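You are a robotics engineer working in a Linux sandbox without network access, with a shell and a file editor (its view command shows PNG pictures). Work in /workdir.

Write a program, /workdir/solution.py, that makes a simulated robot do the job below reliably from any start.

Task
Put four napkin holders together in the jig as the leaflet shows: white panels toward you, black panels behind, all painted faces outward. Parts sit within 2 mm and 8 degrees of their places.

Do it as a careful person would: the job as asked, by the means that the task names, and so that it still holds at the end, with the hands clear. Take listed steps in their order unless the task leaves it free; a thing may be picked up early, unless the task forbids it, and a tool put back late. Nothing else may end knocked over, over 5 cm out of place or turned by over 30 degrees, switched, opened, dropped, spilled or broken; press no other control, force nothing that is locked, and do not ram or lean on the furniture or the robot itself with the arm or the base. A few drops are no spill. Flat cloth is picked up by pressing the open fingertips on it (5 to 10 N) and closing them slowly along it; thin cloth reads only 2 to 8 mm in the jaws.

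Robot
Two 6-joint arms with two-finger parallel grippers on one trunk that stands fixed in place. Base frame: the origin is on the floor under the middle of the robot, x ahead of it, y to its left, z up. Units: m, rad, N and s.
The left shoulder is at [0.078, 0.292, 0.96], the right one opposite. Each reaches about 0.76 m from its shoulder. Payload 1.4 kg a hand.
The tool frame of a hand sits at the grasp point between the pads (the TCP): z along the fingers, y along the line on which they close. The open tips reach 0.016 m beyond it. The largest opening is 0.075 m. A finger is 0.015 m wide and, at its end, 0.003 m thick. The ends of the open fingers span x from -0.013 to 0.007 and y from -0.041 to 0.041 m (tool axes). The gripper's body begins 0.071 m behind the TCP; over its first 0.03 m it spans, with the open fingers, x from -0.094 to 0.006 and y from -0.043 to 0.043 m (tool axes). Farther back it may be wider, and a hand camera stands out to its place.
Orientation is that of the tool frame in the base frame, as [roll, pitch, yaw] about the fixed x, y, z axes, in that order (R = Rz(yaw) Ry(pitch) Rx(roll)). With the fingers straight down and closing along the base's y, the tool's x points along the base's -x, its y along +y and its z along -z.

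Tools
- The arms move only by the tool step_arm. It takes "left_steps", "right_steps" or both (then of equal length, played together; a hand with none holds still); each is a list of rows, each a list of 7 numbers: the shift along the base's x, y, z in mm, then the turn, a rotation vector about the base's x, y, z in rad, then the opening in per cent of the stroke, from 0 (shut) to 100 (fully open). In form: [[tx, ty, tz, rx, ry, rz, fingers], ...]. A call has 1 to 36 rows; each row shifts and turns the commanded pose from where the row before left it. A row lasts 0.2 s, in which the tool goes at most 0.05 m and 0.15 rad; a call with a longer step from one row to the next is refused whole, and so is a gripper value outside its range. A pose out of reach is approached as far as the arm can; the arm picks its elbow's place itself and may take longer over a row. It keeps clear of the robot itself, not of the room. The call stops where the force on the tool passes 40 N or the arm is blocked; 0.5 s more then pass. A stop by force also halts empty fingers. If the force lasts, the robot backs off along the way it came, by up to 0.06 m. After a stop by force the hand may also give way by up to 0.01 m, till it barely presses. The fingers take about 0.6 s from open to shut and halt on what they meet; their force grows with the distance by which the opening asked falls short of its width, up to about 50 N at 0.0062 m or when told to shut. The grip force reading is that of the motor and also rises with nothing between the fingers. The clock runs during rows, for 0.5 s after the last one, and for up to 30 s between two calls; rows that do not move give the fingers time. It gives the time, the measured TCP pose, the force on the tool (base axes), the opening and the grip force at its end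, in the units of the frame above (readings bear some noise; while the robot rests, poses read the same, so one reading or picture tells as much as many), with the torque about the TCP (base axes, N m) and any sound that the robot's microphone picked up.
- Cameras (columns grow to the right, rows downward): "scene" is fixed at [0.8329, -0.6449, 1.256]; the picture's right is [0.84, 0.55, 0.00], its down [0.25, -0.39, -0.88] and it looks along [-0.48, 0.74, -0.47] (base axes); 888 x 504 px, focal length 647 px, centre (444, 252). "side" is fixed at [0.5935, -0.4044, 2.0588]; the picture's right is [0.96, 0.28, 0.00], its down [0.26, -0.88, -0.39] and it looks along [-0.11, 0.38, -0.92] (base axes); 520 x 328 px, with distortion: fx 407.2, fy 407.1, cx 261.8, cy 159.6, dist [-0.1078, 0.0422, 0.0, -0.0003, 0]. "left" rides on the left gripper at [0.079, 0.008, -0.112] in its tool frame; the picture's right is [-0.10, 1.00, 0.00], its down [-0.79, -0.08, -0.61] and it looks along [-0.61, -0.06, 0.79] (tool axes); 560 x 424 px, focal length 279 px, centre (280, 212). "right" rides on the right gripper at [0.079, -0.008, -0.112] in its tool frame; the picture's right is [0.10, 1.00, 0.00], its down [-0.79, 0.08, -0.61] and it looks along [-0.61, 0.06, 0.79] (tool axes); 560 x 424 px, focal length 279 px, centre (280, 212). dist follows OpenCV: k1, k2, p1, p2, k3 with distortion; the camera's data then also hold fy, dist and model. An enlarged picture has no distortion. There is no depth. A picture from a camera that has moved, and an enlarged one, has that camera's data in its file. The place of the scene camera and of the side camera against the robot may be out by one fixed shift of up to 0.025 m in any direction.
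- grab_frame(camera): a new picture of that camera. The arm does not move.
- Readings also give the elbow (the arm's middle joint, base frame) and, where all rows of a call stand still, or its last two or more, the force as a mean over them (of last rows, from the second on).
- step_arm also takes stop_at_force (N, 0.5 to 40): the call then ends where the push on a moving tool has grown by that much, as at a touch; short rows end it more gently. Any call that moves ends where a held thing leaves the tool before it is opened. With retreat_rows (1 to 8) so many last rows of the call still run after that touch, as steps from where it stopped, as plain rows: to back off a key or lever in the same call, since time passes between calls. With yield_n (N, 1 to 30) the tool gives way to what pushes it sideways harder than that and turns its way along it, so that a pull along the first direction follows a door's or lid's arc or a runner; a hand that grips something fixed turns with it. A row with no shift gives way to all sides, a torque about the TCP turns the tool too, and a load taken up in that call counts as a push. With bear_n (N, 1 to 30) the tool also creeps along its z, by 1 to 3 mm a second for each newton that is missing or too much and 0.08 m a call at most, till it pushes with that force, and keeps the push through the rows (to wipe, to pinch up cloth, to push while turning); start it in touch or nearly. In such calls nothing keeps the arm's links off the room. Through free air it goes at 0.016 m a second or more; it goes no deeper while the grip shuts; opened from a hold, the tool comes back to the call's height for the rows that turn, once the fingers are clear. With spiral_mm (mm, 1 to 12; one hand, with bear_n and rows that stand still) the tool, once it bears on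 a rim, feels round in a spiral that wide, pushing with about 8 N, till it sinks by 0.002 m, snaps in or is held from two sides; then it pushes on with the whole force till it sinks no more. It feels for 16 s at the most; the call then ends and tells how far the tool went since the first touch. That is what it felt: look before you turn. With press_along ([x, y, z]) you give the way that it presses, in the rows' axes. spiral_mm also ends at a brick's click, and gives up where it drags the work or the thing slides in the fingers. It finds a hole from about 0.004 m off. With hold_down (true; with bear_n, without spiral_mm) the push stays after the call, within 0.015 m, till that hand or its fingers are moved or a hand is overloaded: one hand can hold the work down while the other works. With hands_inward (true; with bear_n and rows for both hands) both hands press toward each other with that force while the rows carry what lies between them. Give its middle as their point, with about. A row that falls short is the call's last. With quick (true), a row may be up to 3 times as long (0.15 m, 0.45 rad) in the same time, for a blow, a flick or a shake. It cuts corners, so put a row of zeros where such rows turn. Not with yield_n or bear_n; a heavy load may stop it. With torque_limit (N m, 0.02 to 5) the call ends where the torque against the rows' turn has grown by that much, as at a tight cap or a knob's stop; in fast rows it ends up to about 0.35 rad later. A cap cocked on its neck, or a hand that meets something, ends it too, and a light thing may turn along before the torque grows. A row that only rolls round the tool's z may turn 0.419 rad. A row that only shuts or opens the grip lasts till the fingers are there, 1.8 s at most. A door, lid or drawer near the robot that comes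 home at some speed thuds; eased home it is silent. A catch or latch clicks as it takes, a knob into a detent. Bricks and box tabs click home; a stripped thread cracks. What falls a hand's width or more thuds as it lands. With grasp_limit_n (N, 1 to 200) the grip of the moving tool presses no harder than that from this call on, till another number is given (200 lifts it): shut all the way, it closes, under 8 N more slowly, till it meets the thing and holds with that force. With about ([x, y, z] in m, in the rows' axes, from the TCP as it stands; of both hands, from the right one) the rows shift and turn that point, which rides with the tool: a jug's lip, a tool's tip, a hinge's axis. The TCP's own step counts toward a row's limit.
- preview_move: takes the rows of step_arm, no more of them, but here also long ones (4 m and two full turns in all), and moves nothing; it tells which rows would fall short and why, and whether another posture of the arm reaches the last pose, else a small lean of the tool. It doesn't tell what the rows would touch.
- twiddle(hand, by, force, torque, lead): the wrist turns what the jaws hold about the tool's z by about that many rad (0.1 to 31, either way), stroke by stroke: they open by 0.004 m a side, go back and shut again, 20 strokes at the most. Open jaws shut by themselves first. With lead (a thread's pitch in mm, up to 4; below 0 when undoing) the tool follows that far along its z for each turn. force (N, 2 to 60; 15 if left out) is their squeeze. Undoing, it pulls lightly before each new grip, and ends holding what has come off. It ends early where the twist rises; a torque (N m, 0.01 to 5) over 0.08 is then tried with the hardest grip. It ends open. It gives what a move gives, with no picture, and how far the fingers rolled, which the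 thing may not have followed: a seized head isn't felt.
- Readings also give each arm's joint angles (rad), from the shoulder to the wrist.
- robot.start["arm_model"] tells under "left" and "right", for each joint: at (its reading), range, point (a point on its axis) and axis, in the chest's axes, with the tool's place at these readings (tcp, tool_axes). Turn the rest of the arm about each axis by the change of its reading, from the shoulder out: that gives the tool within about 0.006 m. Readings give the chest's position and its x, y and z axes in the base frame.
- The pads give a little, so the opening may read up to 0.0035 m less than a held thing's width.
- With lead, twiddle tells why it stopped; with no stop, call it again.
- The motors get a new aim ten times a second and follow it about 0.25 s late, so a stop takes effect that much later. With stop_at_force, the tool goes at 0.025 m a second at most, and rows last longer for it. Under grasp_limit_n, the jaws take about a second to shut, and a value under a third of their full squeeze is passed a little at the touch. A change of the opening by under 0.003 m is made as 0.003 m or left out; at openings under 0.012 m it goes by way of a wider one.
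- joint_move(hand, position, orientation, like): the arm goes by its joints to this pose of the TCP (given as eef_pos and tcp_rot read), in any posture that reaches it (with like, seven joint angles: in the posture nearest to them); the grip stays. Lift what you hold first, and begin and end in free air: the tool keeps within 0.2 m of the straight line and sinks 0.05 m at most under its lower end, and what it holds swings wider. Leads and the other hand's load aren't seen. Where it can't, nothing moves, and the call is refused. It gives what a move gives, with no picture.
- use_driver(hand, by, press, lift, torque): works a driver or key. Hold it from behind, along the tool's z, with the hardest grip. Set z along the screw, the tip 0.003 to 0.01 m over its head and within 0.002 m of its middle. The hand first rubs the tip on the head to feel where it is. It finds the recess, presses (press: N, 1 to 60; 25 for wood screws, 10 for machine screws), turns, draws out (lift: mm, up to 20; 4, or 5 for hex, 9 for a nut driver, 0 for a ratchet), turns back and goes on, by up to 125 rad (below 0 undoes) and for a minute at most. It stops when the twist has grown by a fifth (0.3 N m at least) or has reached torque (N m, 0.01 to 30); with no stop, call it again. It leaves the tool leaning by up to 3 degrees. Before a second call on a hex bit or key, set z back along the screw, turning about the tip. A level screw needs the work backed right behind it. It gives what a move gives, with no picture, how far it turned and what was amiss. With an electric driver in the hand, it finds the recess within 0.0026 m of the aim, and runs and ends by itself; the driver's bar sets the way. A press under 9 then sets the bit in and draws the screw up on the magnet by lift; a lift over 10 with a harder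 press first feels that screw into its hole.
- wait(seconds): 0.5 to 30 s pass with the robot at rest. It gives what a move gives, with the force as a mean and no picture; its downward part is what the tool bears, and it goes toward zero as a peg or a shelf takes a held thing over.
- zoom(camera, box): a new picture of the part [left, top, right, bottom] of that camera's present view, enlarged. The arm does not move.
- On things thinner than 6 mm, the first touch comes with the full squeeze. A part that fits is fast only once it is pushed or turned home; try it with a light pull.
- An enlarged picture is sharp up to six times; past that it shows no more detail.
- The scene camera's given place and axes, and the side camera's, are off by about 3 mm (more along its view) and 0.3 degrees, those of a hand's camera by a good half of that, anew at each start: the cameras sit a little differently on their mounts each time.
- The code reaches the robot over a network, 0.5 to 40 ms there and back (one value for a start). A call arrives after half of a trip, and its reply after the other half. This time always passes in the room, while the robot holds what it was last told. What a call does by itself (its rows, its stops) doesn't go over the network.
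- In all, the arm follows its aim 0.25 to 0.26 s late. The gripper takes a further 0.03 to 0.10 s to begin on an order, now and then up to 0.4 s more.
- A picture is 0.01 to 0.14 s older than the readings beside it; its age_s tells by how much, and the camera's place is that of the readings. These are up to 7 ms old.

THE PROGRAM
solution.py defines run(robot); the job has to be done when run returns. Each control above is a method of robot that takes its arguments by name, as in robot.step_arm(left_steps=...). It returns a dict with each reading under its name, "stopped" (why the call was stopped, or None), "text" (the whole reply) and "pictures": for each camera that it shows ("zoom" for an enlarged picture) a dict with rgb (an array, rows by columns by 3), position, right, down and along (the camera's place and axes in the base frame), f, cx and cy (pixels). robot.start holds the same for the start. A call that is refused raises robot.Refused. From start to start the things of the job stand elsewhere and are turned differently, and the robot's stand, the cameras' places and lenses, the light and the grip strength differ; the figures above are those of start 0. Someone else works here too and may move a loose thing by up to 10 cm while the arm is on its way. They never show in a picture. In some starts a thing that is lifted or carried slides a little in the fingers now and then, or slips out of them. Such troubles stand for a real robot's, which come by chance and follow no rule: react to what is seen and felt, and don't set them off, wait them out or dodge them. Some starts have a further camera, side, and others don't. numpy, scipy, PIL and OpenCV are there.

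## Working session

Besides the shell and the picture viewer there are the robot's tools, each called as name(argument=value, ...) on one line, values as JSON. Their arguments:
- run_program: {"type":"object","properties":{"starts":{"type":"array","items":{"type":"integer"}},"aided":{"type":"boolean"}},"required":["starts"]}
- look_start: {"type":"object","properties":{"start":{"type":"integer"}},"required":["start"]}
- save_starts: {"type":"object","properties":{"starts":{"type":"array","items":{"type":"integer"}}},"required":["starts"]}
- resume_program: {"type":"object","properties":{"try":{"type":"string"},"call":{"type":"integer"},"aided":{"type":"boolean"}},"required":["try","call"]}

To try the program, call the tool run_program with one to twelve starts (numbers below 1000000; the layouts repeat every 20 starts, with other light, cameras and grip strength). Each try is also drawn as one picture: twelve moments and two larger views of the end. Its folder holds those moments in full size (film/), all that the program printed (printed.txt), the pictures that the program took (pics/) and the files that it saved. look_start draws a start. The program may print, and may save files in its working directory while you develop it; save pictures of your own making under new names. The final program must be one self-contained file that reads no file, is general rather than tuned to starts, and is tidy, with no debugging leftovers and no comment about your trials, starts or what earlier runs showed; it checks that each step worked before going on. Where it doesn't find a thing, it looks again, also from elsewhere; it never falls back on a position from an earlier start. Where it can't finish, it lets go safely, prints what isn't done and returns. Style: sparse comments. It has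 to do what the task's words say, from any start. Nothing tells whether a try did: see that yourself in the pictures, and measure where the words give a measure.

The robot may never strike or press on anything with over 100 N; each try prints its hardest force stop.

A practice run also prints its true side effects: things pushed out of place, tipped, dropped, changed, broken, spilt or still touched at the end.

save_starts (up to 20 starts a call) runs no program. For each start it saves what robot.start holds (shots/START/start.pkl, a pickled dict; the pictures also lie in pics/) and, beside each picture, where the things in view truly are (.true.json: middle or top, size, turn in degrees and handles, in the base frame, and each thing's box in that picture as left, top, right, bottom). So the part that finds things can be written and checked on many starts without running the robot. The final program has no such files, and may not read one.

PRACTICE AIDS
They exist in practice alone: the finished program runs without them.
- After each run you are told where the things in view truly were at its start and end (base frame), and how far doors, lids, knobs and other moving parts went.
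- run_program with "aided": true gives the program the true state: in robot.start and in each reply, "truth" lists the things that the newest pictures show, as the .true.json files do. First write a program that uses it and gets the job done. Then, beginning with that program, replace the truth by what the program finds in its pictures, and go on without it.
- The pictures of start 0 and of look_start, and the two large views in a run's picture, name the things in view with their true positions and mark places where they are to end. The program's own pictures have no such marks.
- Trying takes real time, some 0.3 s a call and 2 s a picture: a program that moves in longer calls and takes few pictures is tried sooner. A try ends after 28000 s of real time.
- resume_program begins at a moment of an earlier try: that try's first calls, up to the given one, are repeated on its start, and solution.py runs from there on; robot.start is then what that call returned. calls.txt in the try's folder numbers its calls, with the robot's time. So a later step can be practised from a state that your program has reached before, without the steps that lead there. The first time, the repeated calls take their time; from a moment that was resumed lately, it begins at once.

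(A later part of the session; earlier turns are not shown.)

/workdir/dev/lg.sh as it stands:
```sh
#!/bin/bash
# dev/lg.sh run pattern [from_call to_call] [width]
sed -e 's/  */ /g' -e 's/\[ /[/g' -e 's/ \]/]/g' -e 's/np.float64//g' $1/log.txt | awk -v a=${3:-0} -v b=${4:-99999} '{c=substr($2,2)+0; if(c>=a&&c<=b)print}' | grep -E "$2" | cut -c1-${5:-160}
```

```bash
cd /workdir; cat parts/d_arm.py; grep -n "TRUNK" -B2 -A6 parts/b_shapes.py | head -60
```

```text
# ---------------------------------------------------------------- the arms

SHOULDER, UPPER, FORE, LINK, FLANGE = 0.02, 0.264, 0.25224, 0.074, shift(0.044, 0, 0.1662)
# The elbow stays bent: stretched out, the arm reads its joints' friction as large forces.
LOWEST = np.array([-2.0, -1.45, 0.43, -1.22, -1.45, -1.99])
HIGHEST = np.array([2.0, 1.98, 2.72, 1.72, 1.45, 1.99])
LEVERS = np.array([0.5, 0.5, 0.4, 0.25, 0.2, 0.12])
STROKE = 0.075
TRANSIT = 12 * MM
PALM_SKIN = np.vstack([skin(solid, 30 * MM) for solid in PALM])
LINK_SKINS = [skin(solid, 60 * MM) for solid in LINKS]
FINGER_SKIN = np.vstack([skin(solid, step * MM) for solid, step in zip(finger_solids(0), (9, 16, 30))])


def forward(q):
    """Frames of upper arm, forearm, wrist and tool, from the arm's root."""
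    swing, lift, elbow, pitch, yaw, roll = np.moveaxis(q, -1, 0)
    upper = rot("z", swing) @ shift(SHOULDER) @ rot("y", lift)
    fore = upper @ shift(z=UPPER) @ rot("y", elbow)
    wrist = fore @ shift(z=FORE) @ rot("y", pitch) @ shift(z=LINK)
    return upper, fore, wrist, wrist @ rot("x", yaw) @ rot("z", roll) @ FLANGE


def inverse(T):
    """Joint angles for tool poses; out of reach the elbow comes out negative."""
    x, y, z = np.moveaxis((T @ inv(FLANGE))[..., :3, 3], -1, 0)
    swing = np.arctan2(y, x)
    M = rot("z", -swing) @ T
    tip = np.arctan2(M[..., 0, 2], M[..., 2, 2]) % (2 * math.pi)
    out, up = np.hypot(x, y) - SHOULDER - LINK * np.sin(tip), z - LINK * np.cos(tip)
    cosine = (out ** 2 + up ** 2 - UPPER ** 2 - FORE ** 2) / (2 * UPPER * FORE)
    elbow = np.arccos(np.clip(cosine, -1, 1)) + np.minimum(1 - cosine, 0)
    lift = np.arctan2(out, up) - np.arctan2(FORE * np.sin(elbow), UPPER + FORE * np.cos(elbow))
    yaw, roll = -np.arcsin(np.clip(M[..., 1, 2], -1, 1)), np.arctan2(M[..., 1, 0], M[..., 1, 1])
    return np.stack([swing, lift, elbow, tip - lift - elbow, yaw, roll], -1)


def leeway(q, stretch=False):
    """How far joint angles are from their nearest limit. For far things the elbow may stretch a little more."""
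    return np.minimum(q - LOWEST + [0, 0, 0.14 * stretch, 0, 0, 0], HIGHEST - q).min(-1)


def hand_skin(opening):
    """Points on a hand, and the room that each needs: least at the fingertips."""
    finger = FINGER_SKIN + [0, opening / 2, 0]
    points = np.vstack([finger, finger * [1, -1, 1], PALM_SKIN])
    return points, np.clip(0.09 * (15 * MM - points[:, 2]), 0, 8 * MM)


def damped(step):
    """A correction with its small parts cut down, since each move scatters by about as much."""
    return step * (1 - 0.45 * np.exp(-(step / np.repeat([2.5 * MM, 0.6 * DEG], 3)) ** 2))


class Rig:
    """Kalman filter for where the station stands and how each arm differs from its readings.

    Each arm has joint offsets, sag under its own weight, play that changes as it moves, and a tool offset.
    """
    PLAY = np.array([0.2, 0.15, 0.2, 0.25, 0.3, 0.3]) * DEG
    BACKLASH = np.array([0.15, 0.03, 0.03, 0.05, 0.3, 0.15]) * DEG

    def __init__(self, station, rough):
        arm = np.r_[[2.2 * DEG] * 6, [0.8 * DEG] * 3, self.PLAY, [1 * MM] * 3, [0.2 * DEG] * 3]
        self.station, self.state = station, np.zeros(48)
        place, turn = (25 * MM, 3 * DEG) if rough else (13 * MM, 0.5 * DEG)
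        self.cov = np.diag(np.r_[place, place, 2 * MM, 0.05 * DEG, 0.05 * DEG, turn, arm, arm] ** 2)

    def floor(self, state=None):
        """The robot's base frame, seen from the station."""
        return inv(nudged(self.station, (self.state if state is None else state)[:6]))

    @staticmethod
    def slant(q, own):
        lift, fore, tip = (np.sin(q[..., 1:k].sum(-1)) for k in (2, 3, 4))
        loads = np.stack([0.6 * lift + 0.4 * fore, fore, tip], -1)
        return own[:6] + own[9:15] + (loads * own[6:9]) @ np.eye(6)[1:4]

    def frames(self, arm, q, state=None):
        own = (self.state if state is None else state)[arm.block]
        root = self.floor(state) @ arm.root
        *links, tool = (root @ T for T in forward(q + self.slant(q, own)))
        return *links, tool @ pose(own[15:18], own[18:])

    def joints(self, arm, tool):
        own = self.state[arm.block]
        q = inverse(inv(self.floor() @ arm.root) @ tool @ inv(pose(own[15:18], own[18:])))
        return q - self.slant(q - self.slant(q, own), own)

    def moved(self, arm, change):
        play = np.arange(9, 15) + arm.block.start
        keep = np.ones(len(self.state))
        keep[play] = np.exp(-abs(change) / 0.4 - norm(change) / 2)
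        self.state *= keep
        self.cov *= np.outer(keep, keep)
        self.cov[play, play] += (1 - keep[play] ** 2) * self.PLAY ** 2 + np.minimum(abs(change), self.BACKLASH) ** 2

    def sensitivity(self, arm):
        """How the hand camera's pose depends on the state."""
        def camera(state):
            return self.frames(arm, arm.q, state)[-1] @ arm.mount

        H, plain = np.zeros((6, len(self.state))), camera(0 * self.state)
        for k in np.r_[:6, arm.block]:
            H[:, k] = gap(plain, camera(1e-5 * np.eye(len(self.state))[k])) / 1e-5
        return H

    def loosened(self, arm, angle):
        play, cov = np.arange(9, 15) + arm.block.start, self.cov.copy()
        cov[play, play] += angle ** 2
        return cov

    def absorb(self, arm, cov, H, camera, information):
        gain = cov @ H.T @ inv(np.eye(6) + information @ H @ cov @ H.T) @ information
        before = self.state
        for _ in range(4):
            self.state = before + gain @ (gap(arm.tool @ arm.mount, camera) + H @ (self.state - before))
        cov = cov - gain @ H @ cov
        self.cov = (cov + cov.T) / 2


class Arm:
    def __init__(self, cell, side):
        self.cell, self.robot, self.side = cell, cell.robot, side
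        sign = 1 if side == "left" else -1
        self.block = slice(6, 27) if side == "left" else slice(27, 48)
        self.root = cell.chest @ shift(0.06, 0.3 * sign)
        self.rest = np.array([0.35 * sign, -0.2, 1.5, 1.6, 0, 0])
        self.read(self.robot.start)
        self.lens = View(self.robot.start["pictures"][side])
        self.mount = inv(self.reading) @ self.lens.stated
        self.asked, self.calibrated = STROKE, False
        self.load = self.grasp = self.width = None
        self.barred = []

    def read(self, reply):
        turn = Rotation.from_euler("xyz", reply[self.side + "_tcp_rot"]).as_rotvec()
        self.reading = pose(reply[self.side + "_eef_pos"], turn)
        self.q = inverse(inv(self.root) @ self.reading)
        self.opening = reply[self.side + "_opening"]

    @property
    def tool(self):
        return self.cell.rig.frames(self, self.q)[-1]

    @property
    def cargo(self):
        return None if self.load is None else carry(inv(self.grasp), self.load.skin)

    def joints(self, tool):
        return self.cell.rig.joints(self, tool)

    def bodies(self, q=None):
        *links, tool = self.cell.rig.frames(self, self.q if q is None else q)
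        return [Body(finger_solids(round(self.opening, 3)) + PALM, tool)] + [Body([s], T) for s, T in zip(LINKS, links)]

    def room(self, q, bodies, opening=None, cargo=None):
        """Clearance of the arm at each of these joint angles. Cargo is points that ride with the tool."""
        *links, tool = self.cell.rig.frames(self, q)
        points, margins = hand_skin(self.opening if opening is None else opening)
        if cargo is not None:
            points, margins = np.vstack([points, cargo]), np.r_[margins, np.zeros(len(cargo))]
        limbs = np.hstack([carry(T, points) for T, points in zip(links[1:], LINK_SKINS[1:])])
        room = clearance(np.hstack([carry(tool, points), limbs]), np.r_[margins, [8 * MM] * limbs.shape[1]], bodies)
        for solid, T in zip(LINKS[:2], links):
            local = carry(inv(T) @ tool, points[points[:, 2] > -0.146][::2])
            room = np.minimum(room, 2 * TRANSIT + 4 * (local @ solid.normals.T - solid.offsets).max(2).min(1))
        for posture in self.barred:
            room = np.minimum(room, abs(q - posture) @ LEVERS - 0.04)
        return room

    # -- moving

    def step(self, rows, **options):
        rows = [[*map(float, row[:3] / MM), *map(float, row[3:]), 100 * (self.asked / STROKE)]
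                for row in np.array(rows)]
        for k in range(0, len(rows), 36):
            reply = self.robot.step_arm(**{self.side + "_steps": rows[k:k + 36]}, **options)
            self.cell.note(reply)
            if reply["stopped"]:
                return reply["stopped"]
        return None

    def grip(self, opening):
        before, self.asked = self.asked, min(opening, STROKE)
        if self.asked != before:
            self.step(np.zeros((3, 6)))

    def follow(self, tools, pace, **options):
        """Shift and turn the commanded pose as from each of these tool poses to the next."""
        q, rows = self.joints(np.array(tools)), []
        # At the end of its reach the arm keeps a bend, and gets time to settle.
        q += np.maximum(0.25 - q[:, 2:3], 0) * [0, -0.49, 1, -0.51, 0, 0]
        readings = self.root @ forward(q)[-1]
        for change in map(gap, readings, readings[1:]):
            count = 1 + int(max(norm(change[:3]) / pace, norm(change[3:]) / min(12 * pace, 0.08)))
            rows += [change / count] * count
        return self.step(rows + [np.zeros(6)] * (3 if q[-1, 2] < 0.55 else 0), **options)

    def move(self, goal, pace=15 * MM, **options):
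        return self.follow([self.tool, goal], pace, **options)

    def balk(self, q):
        """The arm does not get on towards these joint angles: back off, and shun that way for now."""
        ahead = (q - self.q) / (abs(q - self.q) @ LEVERS)
        self.barred.append(self.q + 0.04 * ahead)
        self.sweep(self.q - 0.02 * ahead)
        raise Setback(f"the {self.side} arm is held back")

    def steer(self, goal, look, near, tries=4, **options):
        """Move and look in turns till the tool is near its goal."""
        for _ in range(tries):
            start = self.tool
            aim = nudged(start, damped(gap(start, goal())))
            stopped = self.move(aim, **options)
            if not stopped and amiss(self.tool, aim) > max(12 * MM, 0.6 * amiss(start, aim)):
                self.balk(self.joints(aim))
            if look:
                look()
            if stopped or amiss(self.tool, goal()) < near:
                break

    def sweep(self, q):
        """Go straight in joint space, easing in and out."""
        change = q - self.q
        count = 2 + int(max(abs(change) @ LEVERS / 0.04, abs(change).sum() / 0.1))
        shares = np.linspace(0, 1, count + 1)
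        shares -= 0.4 * np.sin(2 * math.pi * shares) / (2 * math.pi)
        readings = self.root @ forward(self.q + shares[:, None] * change)[-1]
        return self.step(list(map(gap, readings, readings[1:])))

    def route(self, goal):
        """Joint angles to pass on a free way to the goal, or None."""
        cargo, bodies = self.cargo, self.cell.obstacles(self)
        ends = self.room(np.array([self.q, goal]), bodies, cargo=cargo)

        def free(a, b):
            line = np.linspace(a, b, 2 + int(abs(b - a) @ LEVERS / 0.015))
            need = np.full(len(line), TRANSIT)
            for q, room in zip((self.q, goal), ends):
                need = np.minimum(need, room - 1 * MM + 0.1 * abs(line - q) @ LEVERS)
            return np.all(self.room(line, bodies, cargo=cargo) >= need)

        if free(self.q, goal):
            return [goal]
        for scatter in (0.12, 0.3, 0.6):
            mix = np.clip(random.uniform(-0.3, 1.3, (200, 1)), 0, 1)
            vias = self.q + mix * (goal - self.q) + scatter * (random.normal(size=(200, 6)) - [0, 1, 0, 0, 0, 0])
            vias = vias[leeway(vias) > 0]
            nodes = np.vstack([self.q, goal, vias[self.room(vias, bodies, cargo=cargo) > 1.5 * TRANSIT][:50]])
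            lengths = norm((nodes[:, None] - nodes) * LEVERS, axis=2) + 0.05
            lengths[0, 1] = lengths[1, 0] = np.inf
            sound = set()
            for _ in range(120):
                before = dijkstra(lengths, indices=1, return_predecessors=True)[1]
                if before[0] < 0:
                    break
                way = [0]
                while way[-1] != 1:
                    way.append(before[way[-1]])
                for a, b in zip(way, way[1:]):
                    if (a, b) not in sound and not free(nodes[a], nodes[b]):
                        lengths[a, b] = lengths[b, a] = np.inf
                        break
                    sound.add((a, b))
                else:
                    return nodes[way[1:]]
        return None

    def travel(self, goal, way=None):
        way = self.route(goal) if way is None else way
        if way is None:
            raise Setback(f"no free way for the {self.side} arm")
        for q in way:
            stopped = self.sweep(q)
            if stopped:
                raise Setback(f"the {self.side} arm was stopped on its way: {stopped}")
            if amiss(self.tool, self.cell.rig.frames(self, q)[-1]) > 0.045:
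                self.balk(q)
        if abs(goal - self.q) @ LEVERS > 8 * MM:
            self.sweep(goal)

    def park(self):
        if abs(self.rest - self.q) @ LEVERS > 0.04:
            way = self.route(self.rest)
            if way is None:
                self.other.travel(self.other.rest)
            self.travel(self.rest, way)

    # -- looking

    def place_view(self, view):
        tool = self.tool
        view.T = tool @ self.mount
        view.covers = [Body(finger_solids(round(self.opening, 3)) + PALM[:1], tool, rides=True),
                       self.cell.trunk(), *self.other.bodies()]
        return view

    def shoot(self, box=None):
        return self.place_view(self.cell.shoot(self.side, box))

    def frame(self, points, least=100):
        self.lens.T = self.tool @ self.mount
        return self.lens.box(points, least)

    def calibrate(self):
        """Find the fingertips in the hand's own picture, and from them how the camera is mounted."""
        view = self.shoot([170, 120, 390, 280])
        view.covers = []
        tips = Body(fingertip_solids(self.opening), self.tool)
        result = fit_body([view], tips, self.cell.scene(), spread(2.2, 0.05))
        if result.share > 0.7 and result.count > 40:
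            self.mount, self.calibrated = inv(tips.T) @ view.T, True
            self.cell.rig.cov = self.cell.rig.loosened(self, 0.5 * DEG)

    def locate(self, box=None):
        """Take a picture and correct the arm's place by the station's edges in it."""
        cell, rig, view = self.cell, self.cell.rig, self.shoot(box)
        H = rig.sensitivity(self)
        for doubt in (0.03 * DEG, 0.7 * DEG, 1.5 * DEG):
            cov = rig.loosened(self, doubt)
            self.place_view(view).covers += [Body(arm.load.solids, arm.load.T, arm is self)
                                             for arm in cell.arms if arm.load]
            result = fit_camera(view, [cell.station], cell.scene(), H @ cov @ H.T + spread(0.3, 0.06))
            unsure = np.trace((H @ cov @ H.T)[:3, :3]) > (12 * MM) ** 2
            view.placed = result.share > 0.55 and result.count > (170 if unsure else 40)
            if view.placed:
                rig.absorb(self, cov, H, view.T, result.information)
                cell.sync()
            if view.placed or result.total < 80:
                break
        return self.place_view(view)

    def viewpoints(self, target, span=(0.18, 0.3), facing=(0, 0, 1), bodies=()):
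        """Joint angles from which the camera has a clear sight of the target points, best first."""
        count, middle, facing = 6000, np.mean(target, axis=0), facing / norm(facing)
        away = facing + random.normal(size=(count, 3)) * random.uniform(0.1, 0.8, (count, 1))
        away /= norm(away, axis=1)[:, None]
        distance = span[0] + (span[1] - span[0]) * random.exponential(0.6, count)
        eye = middle + away * distance[:, None]
        bearing, dip = np.arctan2(away[:, 1], away[:, 0]), np.arccos(away[:, 2]) - math.pi
        camera = shift(*eye.T) @ rot("z", bearing) @ rot("y", dip)
        camera = camera @ rot("z", random.uniform(-math.pi, math.pi, count)) @ rot("x", -0.38)
        q = self.joints(camera @ inv(self.mount))
        cost = (2 * (1 - away @ facing) + 6 * np.maximum(distance - span[1], 0) + distance
                + 0.4 * abs(q - self.q) @ LEVERS + 0.1 * abs(q[:, 4]))
        order = [k for k in np.argsort(cost) if leeway(q[k]) > 0.05]
        obstacles = self.cell.obstacles(self) + list(bodies)
        for batch in np.array_split(order, len(order) // 100 + 1) if order else []:
            for k, room in zip(batch, self.room(q[batch], obstacles, cargo=self.cargo)):
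                sight = np.linspace(eye[k], target, 40)[:-2].reshape(1, -1, 3)
                if room > 1.6 * TRANSIT and away[k] @ facing > 0.3 and clearance(sight, 0, obstacles, 1 * MM)[0] > 0:
                    yield q[k]

    def face(self, target, **wishes):
        """Go where the target points are in sight, and look."""
        draws = itertools.chain.from_iterable(self.viewpoints(target, **wishes) for _ in range(6))
        for q in itertools.islice(draws, 5):
            way = self.route(q)
            if way is not None:
                self.travel(q, way)
                return self.locate()
        raise Setback(f"the {self.side} hand has no view of it")
152-         hull(((-35, 35), (-40, 40), (-35, 35)), (-85, (-30, 30), (-10, 40)), ((-32, 32), (-36, 36), (220, 284))),
153-         hull(((-32, 32), (-40, 40), (-106, -42)), ((-90, 34), (-34, 34), (-32, 32)))]
154:TRUNK = [hull(((-100, 153), (-390, 390), (-125, -41))), hull(((-35, 35), (-35, 35), (-41, 900))),
155-         hull(((-90, 90), (-90, 90), (-900, -125))),
156-         *(hull(((-5, 125), (y - 65, y + 65), (-41, 45))) for y in (-300, 300))]
157-
158-
159-def clearance(points, margins, bodies, enough=20 * MM):
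160-    """For each row of points, the least room to the table and the bodies beyond the points' margins."""
```

```bash
cd /workdir; cat dev/t_guard2.py; echo ------; cat dev/lib.py; echo ------; cat dev/mockall.sh; ls dev
```

```text
exec(open('dev/lib.py').read())
import re
def log(*a): pass
# where the hand was halted: checkpoints right after a balk (4 mm backed off)
for run,ks in (('047_start186',(107,121,140)),('043_start179',(149,158))):
  for k in ks:
    job=checkpoint('runs/%s/k%04d.pkl'%(run,k)); a=job.cell.arms[0]; T=shift(z=-.0038)@a.reading
    out=[]
    for n,P in {'finger':hand_skin(.07)[0][:-len(PALM_SKIN)],**{'palm%d'%i:skin(s,.005) for i,s in enumerate(PALM)}}.items():
        P=carry(T,P); c=np.array([clearance(P[:,None],0,[Body([s],job.cell.chest)],.2) for s in TRUNK]); i,j=np.unravel_index(c.argmin(),c.shape)
        out.append('%s %.0f(%d)%s'%(n,c.min()/MM,i,((P[j]-job.cell.chest[:3,3])/MM).round()) if c.min()<.04 else '')
    L=a.root@forward(inverse(inv(a.root)@T))[2]; P=carry(L,skin(LINKS[2],.005)); out.append('wrist %.0f'%(clearance(P[None],0,[Body(TRUNK,job.cell.chest)],.2)[0]/MM))
    print(run,k,*out)
------
import glob, json, pickle, sys, time, os
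for f in sorted(glob.glob('/workdir/parts/*.py')): exec(open(f).read())
from PIL import Image
np.set_printoptions(precision=2, suppress=True, linewidth=170)
U = np.repeat([1000, 1 / DEG], 3)
def six(T): return gap(np.eye(4), T) * U
def picture(path):
    p = json.load(open(path[:-4] + '.json')); p['rgb'] = np.array(Image.open(path).convert('RGB')); return p
class Fake:
    def __init__(s, start): s.start = pickle.load(open(f'/workdir/shots/{start}/start.pkl', 'rb'))
class Loader(pickle.Unpickler):
    def persistent_load(self, k): return None if k == "robot" else globals()[k]
def _noview(d):
    v = View.__new__(View); v.__dict__.update(d); v.covers = []; v.rgb = np.zeros((v.size[1], v.size[0], 3), np.float32); return v
def checkpoint(path): return Loader(open(path, 'rb')).load()[0]
def replay(cell, arm, path, locate=True):
    v = View(picture(path)); q = inverse(inv(arm.root) @ v.stated @ inv(inv(arm.reading0) @ arm.lens.stated)); cell.rig.moved(arm, q - arm.q); arm.q = q
    cell.shoot = lambda *a: v; cell.sync()
    return arm.locate() if locate else arm.place_view(v)
def prepare(cell, start):
    s = Fake(start % 20).start
    for arm in cell.arms: arm.reading0 = pose(s[arm.side + '_eef_pos'], Rotation.from_euler('xyz', s[arm.side + '_tcp_rot']).as_rotvec())
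@functools.cache
def pic_index(run):
    fs = sorted(glob.glob(f'{run}/pics/*.json')); fs = [f for f in fs if 'true' not in f]
    js = [json.load(open(f)) for f in fs]
    return fs, np.array([[*j['position'], *j['along'], *j['right'], j['f'] / 1e3, j['cx'] / 1e3, j['cy'] / 1e3] for j in js])
def load_fit(run, n):
    views, covers, body, T, scene, prior, share, count = Loader(open(f'{run}/f{n:04d}.pkl', 'rb')).load()
    fs, keys = pic_index(run)
    for v, c in zip(views, covers):
        v.covers = c; d = abs(keys - np.r_[v.stated[:3, 3], v.stated[:3, 2], v.stated[:3, 0], v.f / 1e3, (v.centre + .5) / 1e3]).max(1)
        if d.min() < 3e-4: v.file = fs[d.argmin()]; v.rgb = View(picture(v.file[:-5] + '.png')).rgb
        else: print('no picture', v.name, d.min())
    return views, body, T, scene, prior, share, count
def wire(view, bodies, scene):
    im = np.clip(view.rgb[..., ::-1], 0, 255).astype(np.uint8).copy()
    for b, col in zip(bodies, [(0, 255, 255), (0, 0, 255), (255, 255, 0), (255, 0, 255)] * 9):
        p, _ = outline(view, b, 4)
        if len(p):
            for x in view.project(p[view.shows(p, scene, .4 * MM)])[0]: cv2.circle(im, tuple(np.rint(x * 16).astype(int)), 12, col, -1, cv2.LINE_AA, 4)
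    return im
def pics_by_call(run):
    import re
    names = sorted({n for n in re.findall(r"\b([lrs]\d+z?)\b", open(f'{run}/log.txt').read())}, key=lambda n: int(n.strip('lrsz')))
    fs = [f for f in sorted(glob.glob(f'{run}/pics/*.png'), key=lambda f: int(os.path.basename(f).split('_')[0])) if not os.path.basename(f).startswith('000')]
    eye = json.load(open(glob.glob(f'{run}/pics/*_scene.json')[0]))['position']
    names = [n for n in names if n[0] != 's']; fs = [f for f in fs if norm(np.subtract(json.load(open(f[:-4] + '.json'))['position'], eye)) > .01]
    assert len(names) == len(fs), (len(names), len(fs))
    return dict(zip(names, fs))
def prepare(cell, start):
    s = Fake(start % 20).start
    for arm in cell.arms: arm.nominal = inv(pose(s[arm.side + '_eef_pos'], Rotation.from_euler('xyz', s[arm.side + '_tcp_rot']).as_rotvec())) @ View(s['pictures'][arm.side]).stated
def replay(cell, arm, path, locate=True):
    v = View(picture(path)); q = inverse(inv(arm.root) @ v.stated @ inv(arm.nominal)); cell.rig.moved(arm, q - arm.q); arm.q = q
    cell.shoot = lambda *a: v; cell.sync()
    return arm.locate() if locate else arm.place_view(v)
def draw(view, targets, scene, spacing=5):
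    im = np.clip(view.rgb[..., ::-1], 0, 255).astype(np.uint8).copy(); im = cv2.resize(im, None, fx=3, fy=3, interpolation=cv2.INTER_CUBIC)
    e = Edges(view, targets, scene, 3, spacing)
    if len(e.points):
        for p, a, b in zip(e.pixels, *e.peaks()):
            cv2.circle(im, tuple(np.rint((p * 3 + 1) * 16).astype(int)), 32, (255, 255, 0) if b > .3 and abs(a) < 1 else (255, 0, 0) if b > .3 else (0, 0, 255), -1, cv2.LINE_AA, 4)
    return im
def crop(im, view, body, size=480):
    c = view.project(carry(body.T, body.corners).mean(0))[0] * 3; x, y = np.clip(c - size / 2, 0, np.array(im.shape[1::-1]) - size).astype(int)
    return im[y:y + size, x:x + size]
def renew(cell):
    for b in cell.parts: b.solids = SHAPES[b.kind]
    cell.station.solids = station_solids()
------
#!/bin/bash
# dev/mockall.sh first last
cd /workdir; m=$(( ($1+$2)/2 ))
(OMP_NUM_THREADS=1 python3 dev/mock.py $(seq $1 $m) > tmp/m1.txt 2>&1 & OMP_NUM_THREADS=1 python3 dev/mock.py $(seq $((m+1)) $2) > tmp/m2.txt 2>&1; wait)
cat tmp/m1.txt tmp/m2.txt | grep -E "^[0-9]+ |Error" | cut -c1-${3:-220}
D.json
ba.py
build.sh
cal.pkl
debug.py
ed.py
ex_base.py
glide.py
kcal.py
kin0.py
lay.py
lg.sh
lib.py
main_b.py
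main_d.py
main_h.py
main_survey.py
main_t.py
main_x.py
mklay.py
mkworld.py
mock.py
mockall.sh
model0.py
mont.py
old
ov.py
rect.py
score.py
t1.py
t2.py
t_acc.py
t_bases.py
t_black.py
t_black2.py
t_cap.py
t_coax.py
t_coax2.py
t_col.py
t_collect.py
t_dims.py
t_dims2.py
t_drag.py
t_drop.py
t_end.py
t_err.py
t_face.py
t_far.py
t_glide.py
t_gone.py
t_grip.py
t_guard.py
t_guard2.py
t_gyr.py
t_hint.py
t_lay2.py
t_lying.py
t_meet.py
t_near.py
t_near2.py
t_noview.py
t_nv2.py
t_nv3.py
t_plan.py
t_prev.py
t_prev2.py
t_push.py
t_q.py
t_rand.py
t_reach.py
t_reg.py
t_rim2.py
t_rimstat.py
t_rum.py
t_rum2.py
t_rum3.py
t_rum4.py
t_rum5.py
t_self.py
t_setter.py
t_short.py
t_side.py
t_srch.py
t_states.py
t_station.py
t_stats.py
t_strokes.py
t_swivel.py
t_table.py
t_top.py
t_tray.py
t_verify.py
t_view.py
tips.py
wrap.py
```

```bash
cd /workdir; cat dev/t_near2.py; echo; dev/lg.sh runs/054_start305 "CHOOSE|SETBACK|GRIP|STOP| l [0-9]+ cmd" 121 185 200 | head -70
```

```text
exec(open('dev/lib.py').read())
def log(*a): pass
for path in sys.argv[1:]:
    job=checkpoint(path); cell=job.cell; plan=job.plan; plan.failures=0
    p=min(cell.loose('base'),key=lambda p:p.T[0,3]); arm=cell.arms[0]; arm.barred=[]; places=[x for x in job.steps[0] if not x.part]
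    g=GRIPS['base'][0]; c=plan.picking(arm,p,g); g=g.best(c,3000); on=plan.onward(arm,p,g,places)
    q=arm.joints(p.T@g.poses); hand=carry(arm.root@forward(q)[-1],hand_skin(g.opening)[0]); cl=clearance(hand,0,[Body(TRUNK,cell.chest)],.06)/MM
    print(path,six(p.T),len(q))
    shown=-1
    for k in np.argsort(g.cost+on):
        if cl[k]>shown+1: shown=cl[k]; print('  ',six(g.poses[k]),'own %.1f onward %.1f clear %.1f lee %.2f'%(g.cost[k],on[k],cl[k],leeway(q[k])),q[k])

 209.3 c121 CHOOSE base [-375.11 46.15 21.52 -2.72 0.21 -1.58] [(5.3)] ('left', array([32.4 , 2.44, 8.67, -1.49, 166.52, -13.11]), array([65.31]))
 223.5 c125 l 3 cmd [0. 0. 0. 0. 0. 0.] got [-0.2 -0.5 -0. -0.4 0.2 0.] F [-1. 0. -2.] open 69.6 e1.49/1.74 
 230.5 c126 l 32 cmd [-23.1 -46.3 -227.2 -14.5 -4.2 -63.7] got [-19.6 -43.8 -226.8 -10.1 -4.4 -63.5] F [1. -1. 1.] open 69.6 e2.26/2.50 
 232.1 c129 l 3 cmd [0.2 -2.5 -31. 2.2 -0.2 -0.2] got [0.6 -3.1 -30.9 2. -0.6 -0.3] F [0. 0. 1.] open 69.6 e2.35/2.59 
 233.9 c131 STOP stopped in row 4 (left hand): the force on the tool changed by as much as was asked; the commanded pose now lies on the row's line, as far along as th
 233.9 c131 l 4 cmd [-0.1 0.2 -16. 0.2 0.2 -0.1] got [0.3 -0.1 -8.9 -0.2 0.5 -0.] F [-0. -0. 6.] open 69.6 e2.36/2.60 {'stop_at_force': 28}
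 235.1 c133 l 2 cmd [0.2 -0.5 4.7 -0.3 0. 0.1] got [-0.4 -0.4 3.3 0.2 -0.1 -0.1] F [0. 0. -0.] open 69.6 e2.36/2.60 
 235.1 c133 SETBACK the left arm is held back
 236.8 c134 l 6 cmd [0.2 0.5 45.1 0. -0. -0.] got [0.5 0.2 45.1 -0.1 0. 0.] F [0. 0. -0.] open 69.6 e2.28/2.52 
 239.6 c136 l 9 cmd [-6.8 45. 42.6 7.3 -1.7 -10.1] got [-6.2 44.3 42.6 7.5 -1.7 -9.8] F [1. -1. -1.] open 69.6 e2.13/2.36 
 244.7 c137 l 23 cmd [-12. -27. 52.1 -1.4 23.6 66.4] got [-15.7 -27.3 50.7 -3.9 21.6 66.8] F [-1. -0. -1.] open 69.6 e1.90/2.14 
 245.8 c138 l 2 cmd [0.9 -1. 0.7 0.3 0.1 0.4] got [1.2 -1.1 2.2 0.5 -0.1 0.8] F [1. 2. 0.] open 69.6 e1.90/2.14 
 245.8 c139 CHOOSE base [-375.05 46.08 21.07 -0.1 2.46 178.31] [(10.9)] ('left', array([-30.66, -2.36, 8.86, -168.64, -2.28, 28.98]), array([70.95]))
 248.3 c140 l 3 cmd [0. 0. 0. 0. 0. 0.] got [-0.1 -0.1 0.1 -0. 0.1 -0.2] F [-1. 1. -0.] open 64.8 e1.90/2.14 
 250.9 c141 l 10 cmd [3.3 53.5 -17.2 6.7 -7.1 -24.3] got [2.7 52.5 -17.5 7.3 -6.5 -24.2] F [0. -0. 0.] open 64.8 e1.93/2.17 
 255.3 c142 l 19 cmd [10.2 -70.1 -88.6 -11.6 -19.1 -32.6] got [12.7 -68.4 -87.7 -9.6 -18.7 -33.] F [1. -2. -1.] open 64.8 e2.30/2.54 
 256.8 c145 l 2 cmd [1.4 -0.6 -29.9 1.7 -0.2 0.] got [2.1 0.5 -29.6 1.9 -0.4 -0.2] F [-1. 1. 1.] open 64.8 e2.38/2.62 
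 258.6 c147 STOP stopped in row 4 (left hand): the force on the tool changed by as much as was asked; the commanded pose now lies on the row's line, as far along as th
 258.6 c147 l 4 cmd [0.1 -0.7 -16.3 -0.1 -0. 0.1] got [-0.4 -1.1 -10.6 -0.3 0.2 0.1] F [0. -1. 3.] open 64.8 e2.40/2.64 {'stop_at_force': 28}
 259.8 c149 l 2 cmd [-0.4 -0.4 4.4 -0.3 0.1 -0.1] got [-0.3 -1.4 2.9 -0.3 -0.3 0.1] F [1. 0. -2.] open 64.8 e2.39/2.63 
 259.8 c149 SETBACK the left arm is held back
 261.5 c150 l 6 cmd [0.2 0.4 45.1 0. -0. 0.] got [0.4 0.8 45.2 -0.1 0. -0.] F [-0. 0. -1.] open 64.8 e2.31/2.55 
 264.1 c152 l 8 cmd [7.7 48.4 24.2 9.3 10.5 -10.2] got [7.2 47. 24.3 9.1 10.7 -10.] F [-2. -2. 0.] open 64.8 e2.14/2.38 
 266.4 c153 l 9 cmd [-10.1 -33.2 41.6 -5.2 8.8 -3.4] got [-9.6 -33.9 39.3 -5.4 8.7 -3.4] F [-1. -0. -0.] open 64.8 e2.05/2.29 
 268.7 c155 l 6 cmd [-2.3 -4.1 11.8 4.5 6.2 -9.7] got [-2.7 -5. 11.3 4.3 6.3 -9.6] F [1. 1. 0.] open 64.8 e2.08/2.32 
 268.7 c156 CHOOSE base [-374.96 46.52 22.31 0.37 1.34 -1.66] [(12.6)] ('left', array([36.66, 0. , 12.49, 0. , 160.5 , 0.]), array([72.61]))
 275.6 c157 l 3 cmd [0. 0. 0. 0. 0. 0.] got [-0.3 -0. 0.4 0.2 0.2 -0.] F [-0. 0. -0.] open 69.6 e2.08/2.32 
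 278.2 c158 l 10 cmd [25. 38. -27.4 5.5 -17.7 7.4] got [23.6 39.5 -25.4 5.7 -17.1 7.1] F [-0. -1. -1.] open 69.6 e2.15/2.39 
 281.1 c159 l 12 cmd [-13.8 -50.6 -54.5 -5.7 -9.6 12.3] got [-12.5 -50.3 -54. -5.5 -9.9 11.5] F [2. 0. -0.] open 69.6 e2.46/2.69 
 282.6 c162 l 2 cmd [-0.2 0.3 -29.7 -0.5 -1.3 1.1] got [-0.6 0.8 -29. -0.5 -0.9 1.5] F [0. -0. 1.] open 69.6 e2.52/2.76 
 284.1 c164 l 4 cmd [0.1 -0.1 -16.5 -0.1 -0.3 -0.2] got [0.8 0.8 -8.3 -0.3 -0.2 0.] F [-1. 1. 0.] open 69.6 e2.53/2.77 {'stop_at_force': 28}
 285.1 c166 l 2 cmd [-0.3 -0.4 -8.1 0.1 -0.1 -0.2] got [-0.1 -0.1 -0. 0. -0. 0.] F [1. -1. 1.] open 69.6 e2.53/2.77 {'stop_at_force': 28}
 286.2 c168 l 2 cmd [-0.3 -0.4 -8.1 0.1 -0.1 -0.2] got [0. 0. 0. 0. 0. 0.] F [0. 0. 1.] open 69.6 e2.53/2.77 {'stop_at_force': 28}
 287.5 c170 l 2 cmd [0.1 0.1 3.7 -0.1 0.1 0.2] got [-0.2 -0.2 2.6 0.1 0. -0.1] F [-0. 1. -2.] open 69.6 e2.53/2.77 
 287.5 c170 SETBACK the left arm is held back
 289.2 c171 l 6 cmd [0.1 0.3 45.1 0. -0. -0.] got [0.4 -0.4 45.1 0. -0. 0.] F [0. 0. -1.] open 69.6 e2.43/2.67 
 292.4 c173 l 11 cmd [7.2 43.1 27.1 11.9 15.4 -3.8] got [6.1 43. 26.2 11.3 15.2 -3.5] F [-1. -0. -0.] open 69.6 e2.28/2.52 
 295.3 c174 l 12 cmd [-7.1 -39.4 32. -7. 10.2 10.6] got [-7.1 -39.7 30.4 -7.3 10.1 10.6] F [-1. -0. -1.] open 69.6 e2.12/2.36 
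 295.3 c175 CHOOSE base [-374.7 45.87 20.49 0. -0. -1.64] [(12.4)] ('left', array([24.4 , 2.44, 8.67, -1.49, 166.52, -13.11]), array([72.39]))
 300.2 c176 l 15 cmd [17.2 59.3 -30.4 -0.2 -20.1 -4.] got [16.8 60.2 -27.4 0.6 -19.6 -4.] F [0. 0. 2.] open 69.6 e2.13/2.37 
 301.9 c177 l 6 cmd [-30.8 -60.8 -43.2 -11.8 0.7 -2.1] got [-29. -60.9 -44.2 -11.5 0.3 -2.3] F [1. 1. -0.] open 69.6 e2.31/2.55 
 303.4 c180 l 2 cmd [-0.1 0.1 -28.7 -0.1 -0.1 0.6] got [-0.3 1.2 -27.7 -0.1 -0.2 0.4] F [0. -1. 1.] open 69.6 e2.36/2.60 
 304.9 c182 l 4 cmd [-0.2 -0.5 -16.8 0. 0.1 0.1] got [0.2 -0.1 -16.9 0.1 -0. -0.] F [-0. 0. 0.] open 69.6 e2.38/2.62 {'stop_at_force': 28}
 304.9 c183 GRIP err [-0.34 0.85 0.09 -0.08 -0.22 -0.]
 306.5 c184 l 3 cmd [0. 0. 0. 0. 0. 0.] got [0.2 -0.2 -0.6 -0. -0. -0.] F [-0. -1. 0.] open 48.8 e2.38/2.62 
 308.0 c185 l 5 cmd [0.1 0.1 18. 0. -0. -0.] got [-0.4 -0.4 17.8 -0.1 -0. -0.] F [-0. 1. -2.] open 48.8 e2.36/2.60 
```

```bash
cd /workdir; cat dev/lg.sh; cat dev/main_b.py; sed -n 1,80p dev/debug.py; ls runs/054_start305/*.pkl | grep -v '/f' | head -30
```

```text
#!/bin/bash
# dev/lg.sh run pattern [from_call to_call] [width]
sed -e 's/  */ /g' -e 's/\[ /[/g' -e 's/ \]/]/g' -e 's/np.float64//g' $1/log.txt | awk -v a=${3:-0} -v b=${4:-99999} '{c=substr($2,2)+0; if(c>=a&&c<=b)print}' | grep -E "$2" | cut -c1-${5:-160}
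def run(robot):
    DUMP["fits"]=DUMPALL; ROBOT[0]=robot
    t=time.process_time()
    job=restore(STATE) if STATE else Job(robot); cell=job.cell
    try:
        if not STATE: cell.survey()
        job.steps=job.steps[:1]; Job.inspect=lambda s:True
        job.work()
        print("DONE")
    except Setback as e: print("GAVE UP",e)
    except Exception: traceback.print_exc()
    if cell.rig: job.leave()
    print("cpu %.0f"%(time.process_time()-t), "setbacks:", SETBACKS)
DUMPALL=True

# ---- dev only
import pickle, time, sys, traceback
np.set_printoptions(precision=2, suppress=True, linewidth=170)
U = np.repeat([1000, 1 / DEG], 3)
LOG = open("log.txt", "w"); CLOCK = [0, 0]; NPIC = [0]; DUMP = dict(fits=False)
SETBACKS = []
def log(*a):
    if a[0] == "SETBACK": SETBACKS.append("c%d %s" % (CLOCK[1], str(a[1])[:60]))
    print("%6.1f c%d" % tuple(CLOCK), *a, file=LOG, flush=True)
def six(T): return gap(np.eye(4), T) * U
def draw(view, targets, scene):
    im = np.clip(view.rgb[..., ::-1], 0, 255).astype(np.uint8).copy()
    e = Edges(view, targets, scene, 3, 7)
    if len(e.points):
        for p, a, b in zip(e.pixels, *e.peaks()):
            cv2.circle(im, tuple(np.rint(p * 16).astype(int)), 16, (255, 255, 0) if b > .3 and abs(a) < 1 else (0, 0, 255), -1, cv2.LINE_AA, 4)
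    if view.covers:
        g = np.stack(np.meshgrid(np.arange(0, view.size[0], 4.), np.arange(0, view.size[1], 4.)), -1)
        for c in cv2.findContours((view.cast(g, view.covers)[2] >= 0).astype(np.uint8), cv2.RETR_LIST, cv2.CHAIN_APPROX_SIMPLE)[0]:
            cv2.polylines(im, [(c * 4).astype(np.int32)], True, (255, 0, 255), 1)
    return im
def dump(view, targets, scene, tag=""):
    NPIC[0] += 1; cv2.imwrite("o%03d.jpg" % NPIC[0], draw(view, targets, scene)); return "o%03d" % NPIC[0]
_fit_camera, _fit_body, _note, _shoot = fit_camera, fit_body, Cell.note, Cell.shoot
def fit_camera(view, targets, scene, prior):
    views = [view]; T = view.T; r = _fit_camera(view, targets, scene, prior)
    log("  cam", views[0].name, "%.2f %d" % (r.share, r.count), gap(T, views[0].T) * U, dump(views[0], targets, scene) if DUMP["fits"] or r.share < .5 else ""); return r
def fit_body(views, body, scene, prior):
    T = body.T; r = _fit_body(views, body, scene, prior); sc = scene if body in scene else scene + [body]
    if hasattr(body, "kind"):
        with open("f%04d.pkl" % (NPIC[0] + 1), "wb") as f: _P(f).dump((views, [v.covers for v in views], body, T, scene, prior, r.share, r.count))
    log("  fit", getattr(body, "kind", "-"), [v.name for v in views], "%.2f %d" % (r.share, r.count), "moved", gap(T, body.T) * U, "at", six(body.T), *([dump(v, [body], sc) for v in views] if DUMP["fits"] else [])); return r
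def note(self, reply):
    CLOCK[0] = reply["time_s"]; CLOCK[1] += 1; self.reply = reply
    if reply["stopped"]: log("  STOP", reply["stopped"][:150])
    _note(self, reply)
def shoot(self, camera, box=None):
    CLOCK[1] += 1; v = _shoot(self, camera, box); v.name = camera[0] + str(CLOCK[1]) + ("z" if box is not None else ""); return v
Cell.note, Cell.shoot, View.name = note, shoot, "start"
_step = Arm.step
def step(self, rows, **o):
    T = self.tool if self.cell.rig else np.eye(4); rows = np.array(rows); r = _step(self, rows, **o); R = self.cell.rig.floor()[:3, :3] if self.cell.rig else np.eye(3); p = self.cell.reply
    log(" ", self.side[0], len(rows), "cmd", (np.kron(np.eye(2), R) @ rows.sum(0) * U).round(1), "got", (gap(T, self.tool if self.cell.rig else T) * U).round(1), "F", (R @ p[self.side + "_ft_force"]).round(), "open %.1f" % (self.opening * 1e3), "e%.2f/%.2f" % (self.q[2], p[self.side + "_joint angles"][3]), o or ""); return r
Arm.step = step
def _step2(self, rows, **o):
    r = step(self, rows, **o)
    if "bear_n" in o: log("  TEXT", self.cell.reply["text"].split("time_s")[0][:330].replace("\n", " "), "...", self.cell.reply["text"][-200:].replace("\n", " "))
    return r
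Arm.step = _step2
class _P(pickle.Pickler):
    def persistent_id(self, o):
        if (isinstance(o, type) or o is _noview) and globals().get(o.__name__) is o and o.__module__ == View.__module__: return o.__name__
        return "robot" if o is ROBOT[0] else None
    def reducer_override(self, o):
        if isinstance(o, View): return (_noview, ({k: v for k, v in o.__dict__.items() if k not in ("rgb", "covers")},))
        return NotImplemented
def _noview(d):
    v = View.__new__(View); v.__dict__.update(d); v.covers = []; v.rgb = np.zeros((v.size[1], v.size[0], 3), np.float32); return v
class _U(pickle.Unpickler):
    def persistent_load(self, k): return ROBOT[0] if k == "robot" else globals()[k]
ROBOT = [None]
def checkpoint(job):
    reply = job.cell.__dict__.pop("reply", None)
    with open("k%04d.pkl" % CLOCK[1], "wb") as f: _P(f).dump((job, list(CLOCK)))
    job.cell.reply = reply; log("CHECKPOINT")
def restore(text):
    import base64, io, zlib
    job, CLOCK[:] = _U(io.BytesIO(zlib.decompress(base64.b64decode(text)))).load(); job.cell.__dict__.setdefault("hints", 0 * job.cell.unseen)
    job.walls = [p for p in job.places if p.pocket]; job.__dict__.setdefault("doubt", False); job.plan.__dict__.setdefault("tried", []); job.cell.station.solids = station_solids()
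    for p in job.places: p.__dict__.setdefault("alarms", 0)
    return job
def _wrap(cls, name):
    f = getattr(cls, name)
    def g(self, *a, **k):
        checkpoint(self); log(name.upper(), *[getattr(x, "side", getattr(x, "kind", "")) for x in a]); return f(self, *a, **k)
    setattr(cls, name, g)
for _n in ("pick", "insert", "hand_over", "lay_down", "drag", "inspect", "right"):
    if hasattr(Job, _n): _wrap(Job, _n)
runs/054_start305/k0029.pkl
runs/054_start305/k0042.pkl
runs/054_start305/k0057.pkl
runs/054_start305/k0070.pkl
runs/054_start305/k0088.pkl
runs/054_start305/k0101.pkl
runs/054_start305/k0121.pkl
runs/054_start305/k0139.pkl
runs/054_start305/k0156.pkl
runs/054_start305/k0175.pkl
runs/054_start305/k0187.pkl
runs/054_start305/k0196.pkl
runs/054_start305/k0210.pkl
```

```bash
cd /workdir; sed -n 128,157p parts/b_shapes.py; python3 dev/t_near2.py runs/054_start305/k0121.pkl; ls runs/054_start305/film | head -20
```

```text
@functools.cache
def finger_solids(opening):
    sections = [((-6.5, 5.6), 3.2, 16), ((-27, 6.5), 8, -6), ((-47, 7), 24, -24), ((-60, 7), 34, -36),
                ((-93, 7), 34, (-42, -60))]
    solids = []
    for side in (1, -1):
        tip, neck, waist, heel, plate = ((xs, side * (opening / MM / 2 + np.array([0, thick])), zs)
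                                         for xs, thick, zs in sections)
        solids += [hull(tip, neck), hull(neck, waist), hull(waist, heel, plate)]
    return solids


SHAPES = {"base": base_solids(), "white": panel_solids("white"), "black": panel_solids("black")}
SKINS = {kind: np.vstack([skin(solid, 25 * MM) for solid in solids if not solid.marking])
         for kind, solids in SHAPES.items()}
# The middles of the painted and the raw face, z outward.
FACES = {"base": [np.eye(4), shift(z=-0.0055) @ rot("x", math.pi)],
         "white": [shift(0, side * 0.00145, 0.0345) @ rot("x", -side * 90 * DEG) for side in (-1, 1)]}
FACES["black"] = FACES["white"]
PALM = [hull(((-95, 7), (-44, 44), (-60, -101))), hull(((-80, -8), (-36, 36), (-101, -166))),
        hull(((76, 106), (-22, 22), (-112, -144))), hull(((-8, 80), (-16, 16), (-118, -140)))]
LINKS = [hull(((-35, 35), (-48, 48), (-40, 298))),
         hull(((-35, 35), (-40, 40), (-35, 35)), (-85, (-30, 30), (-10, 40)), ((-32, 32), (-36, 36), (220, 284))),
         hull(((-32, 32), (-40, 40), (-106, -42)), ((-90, 34), (-34, 34), (-32, 32)))]
TRUNK = [hull(((-100, 153), (-390, 390), (-125, -41))), hull(((-35, 35), (-35, 35), (-41, 900))),
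         hull(((-90, 90), (-90, 90), (-900, -125))),
         *(hull(((-5, 125), (y - 65, y + 65), (-41, 45))) for y in (-300, 300))]

runs/054_start305/k0121.pkl [-375.11   46.15   21.52   -2.72    0.21   -1.58] 11
   [ 32.4    2.44   8.67  -1.49 166.52 -13.11] own 45.3 onward 20.0 clear 21.0 lee 0.39 [0.37 0.2  2.33 0.72 0.26 1.14]
00_0s.png
01_12s.png
02_47s.png
03_72s.png
04_97s.png
05_124s.png
06_164s.png
07_198s.png
08_234s.png
09_262s.png
10_323s.png
11_375s.png
```

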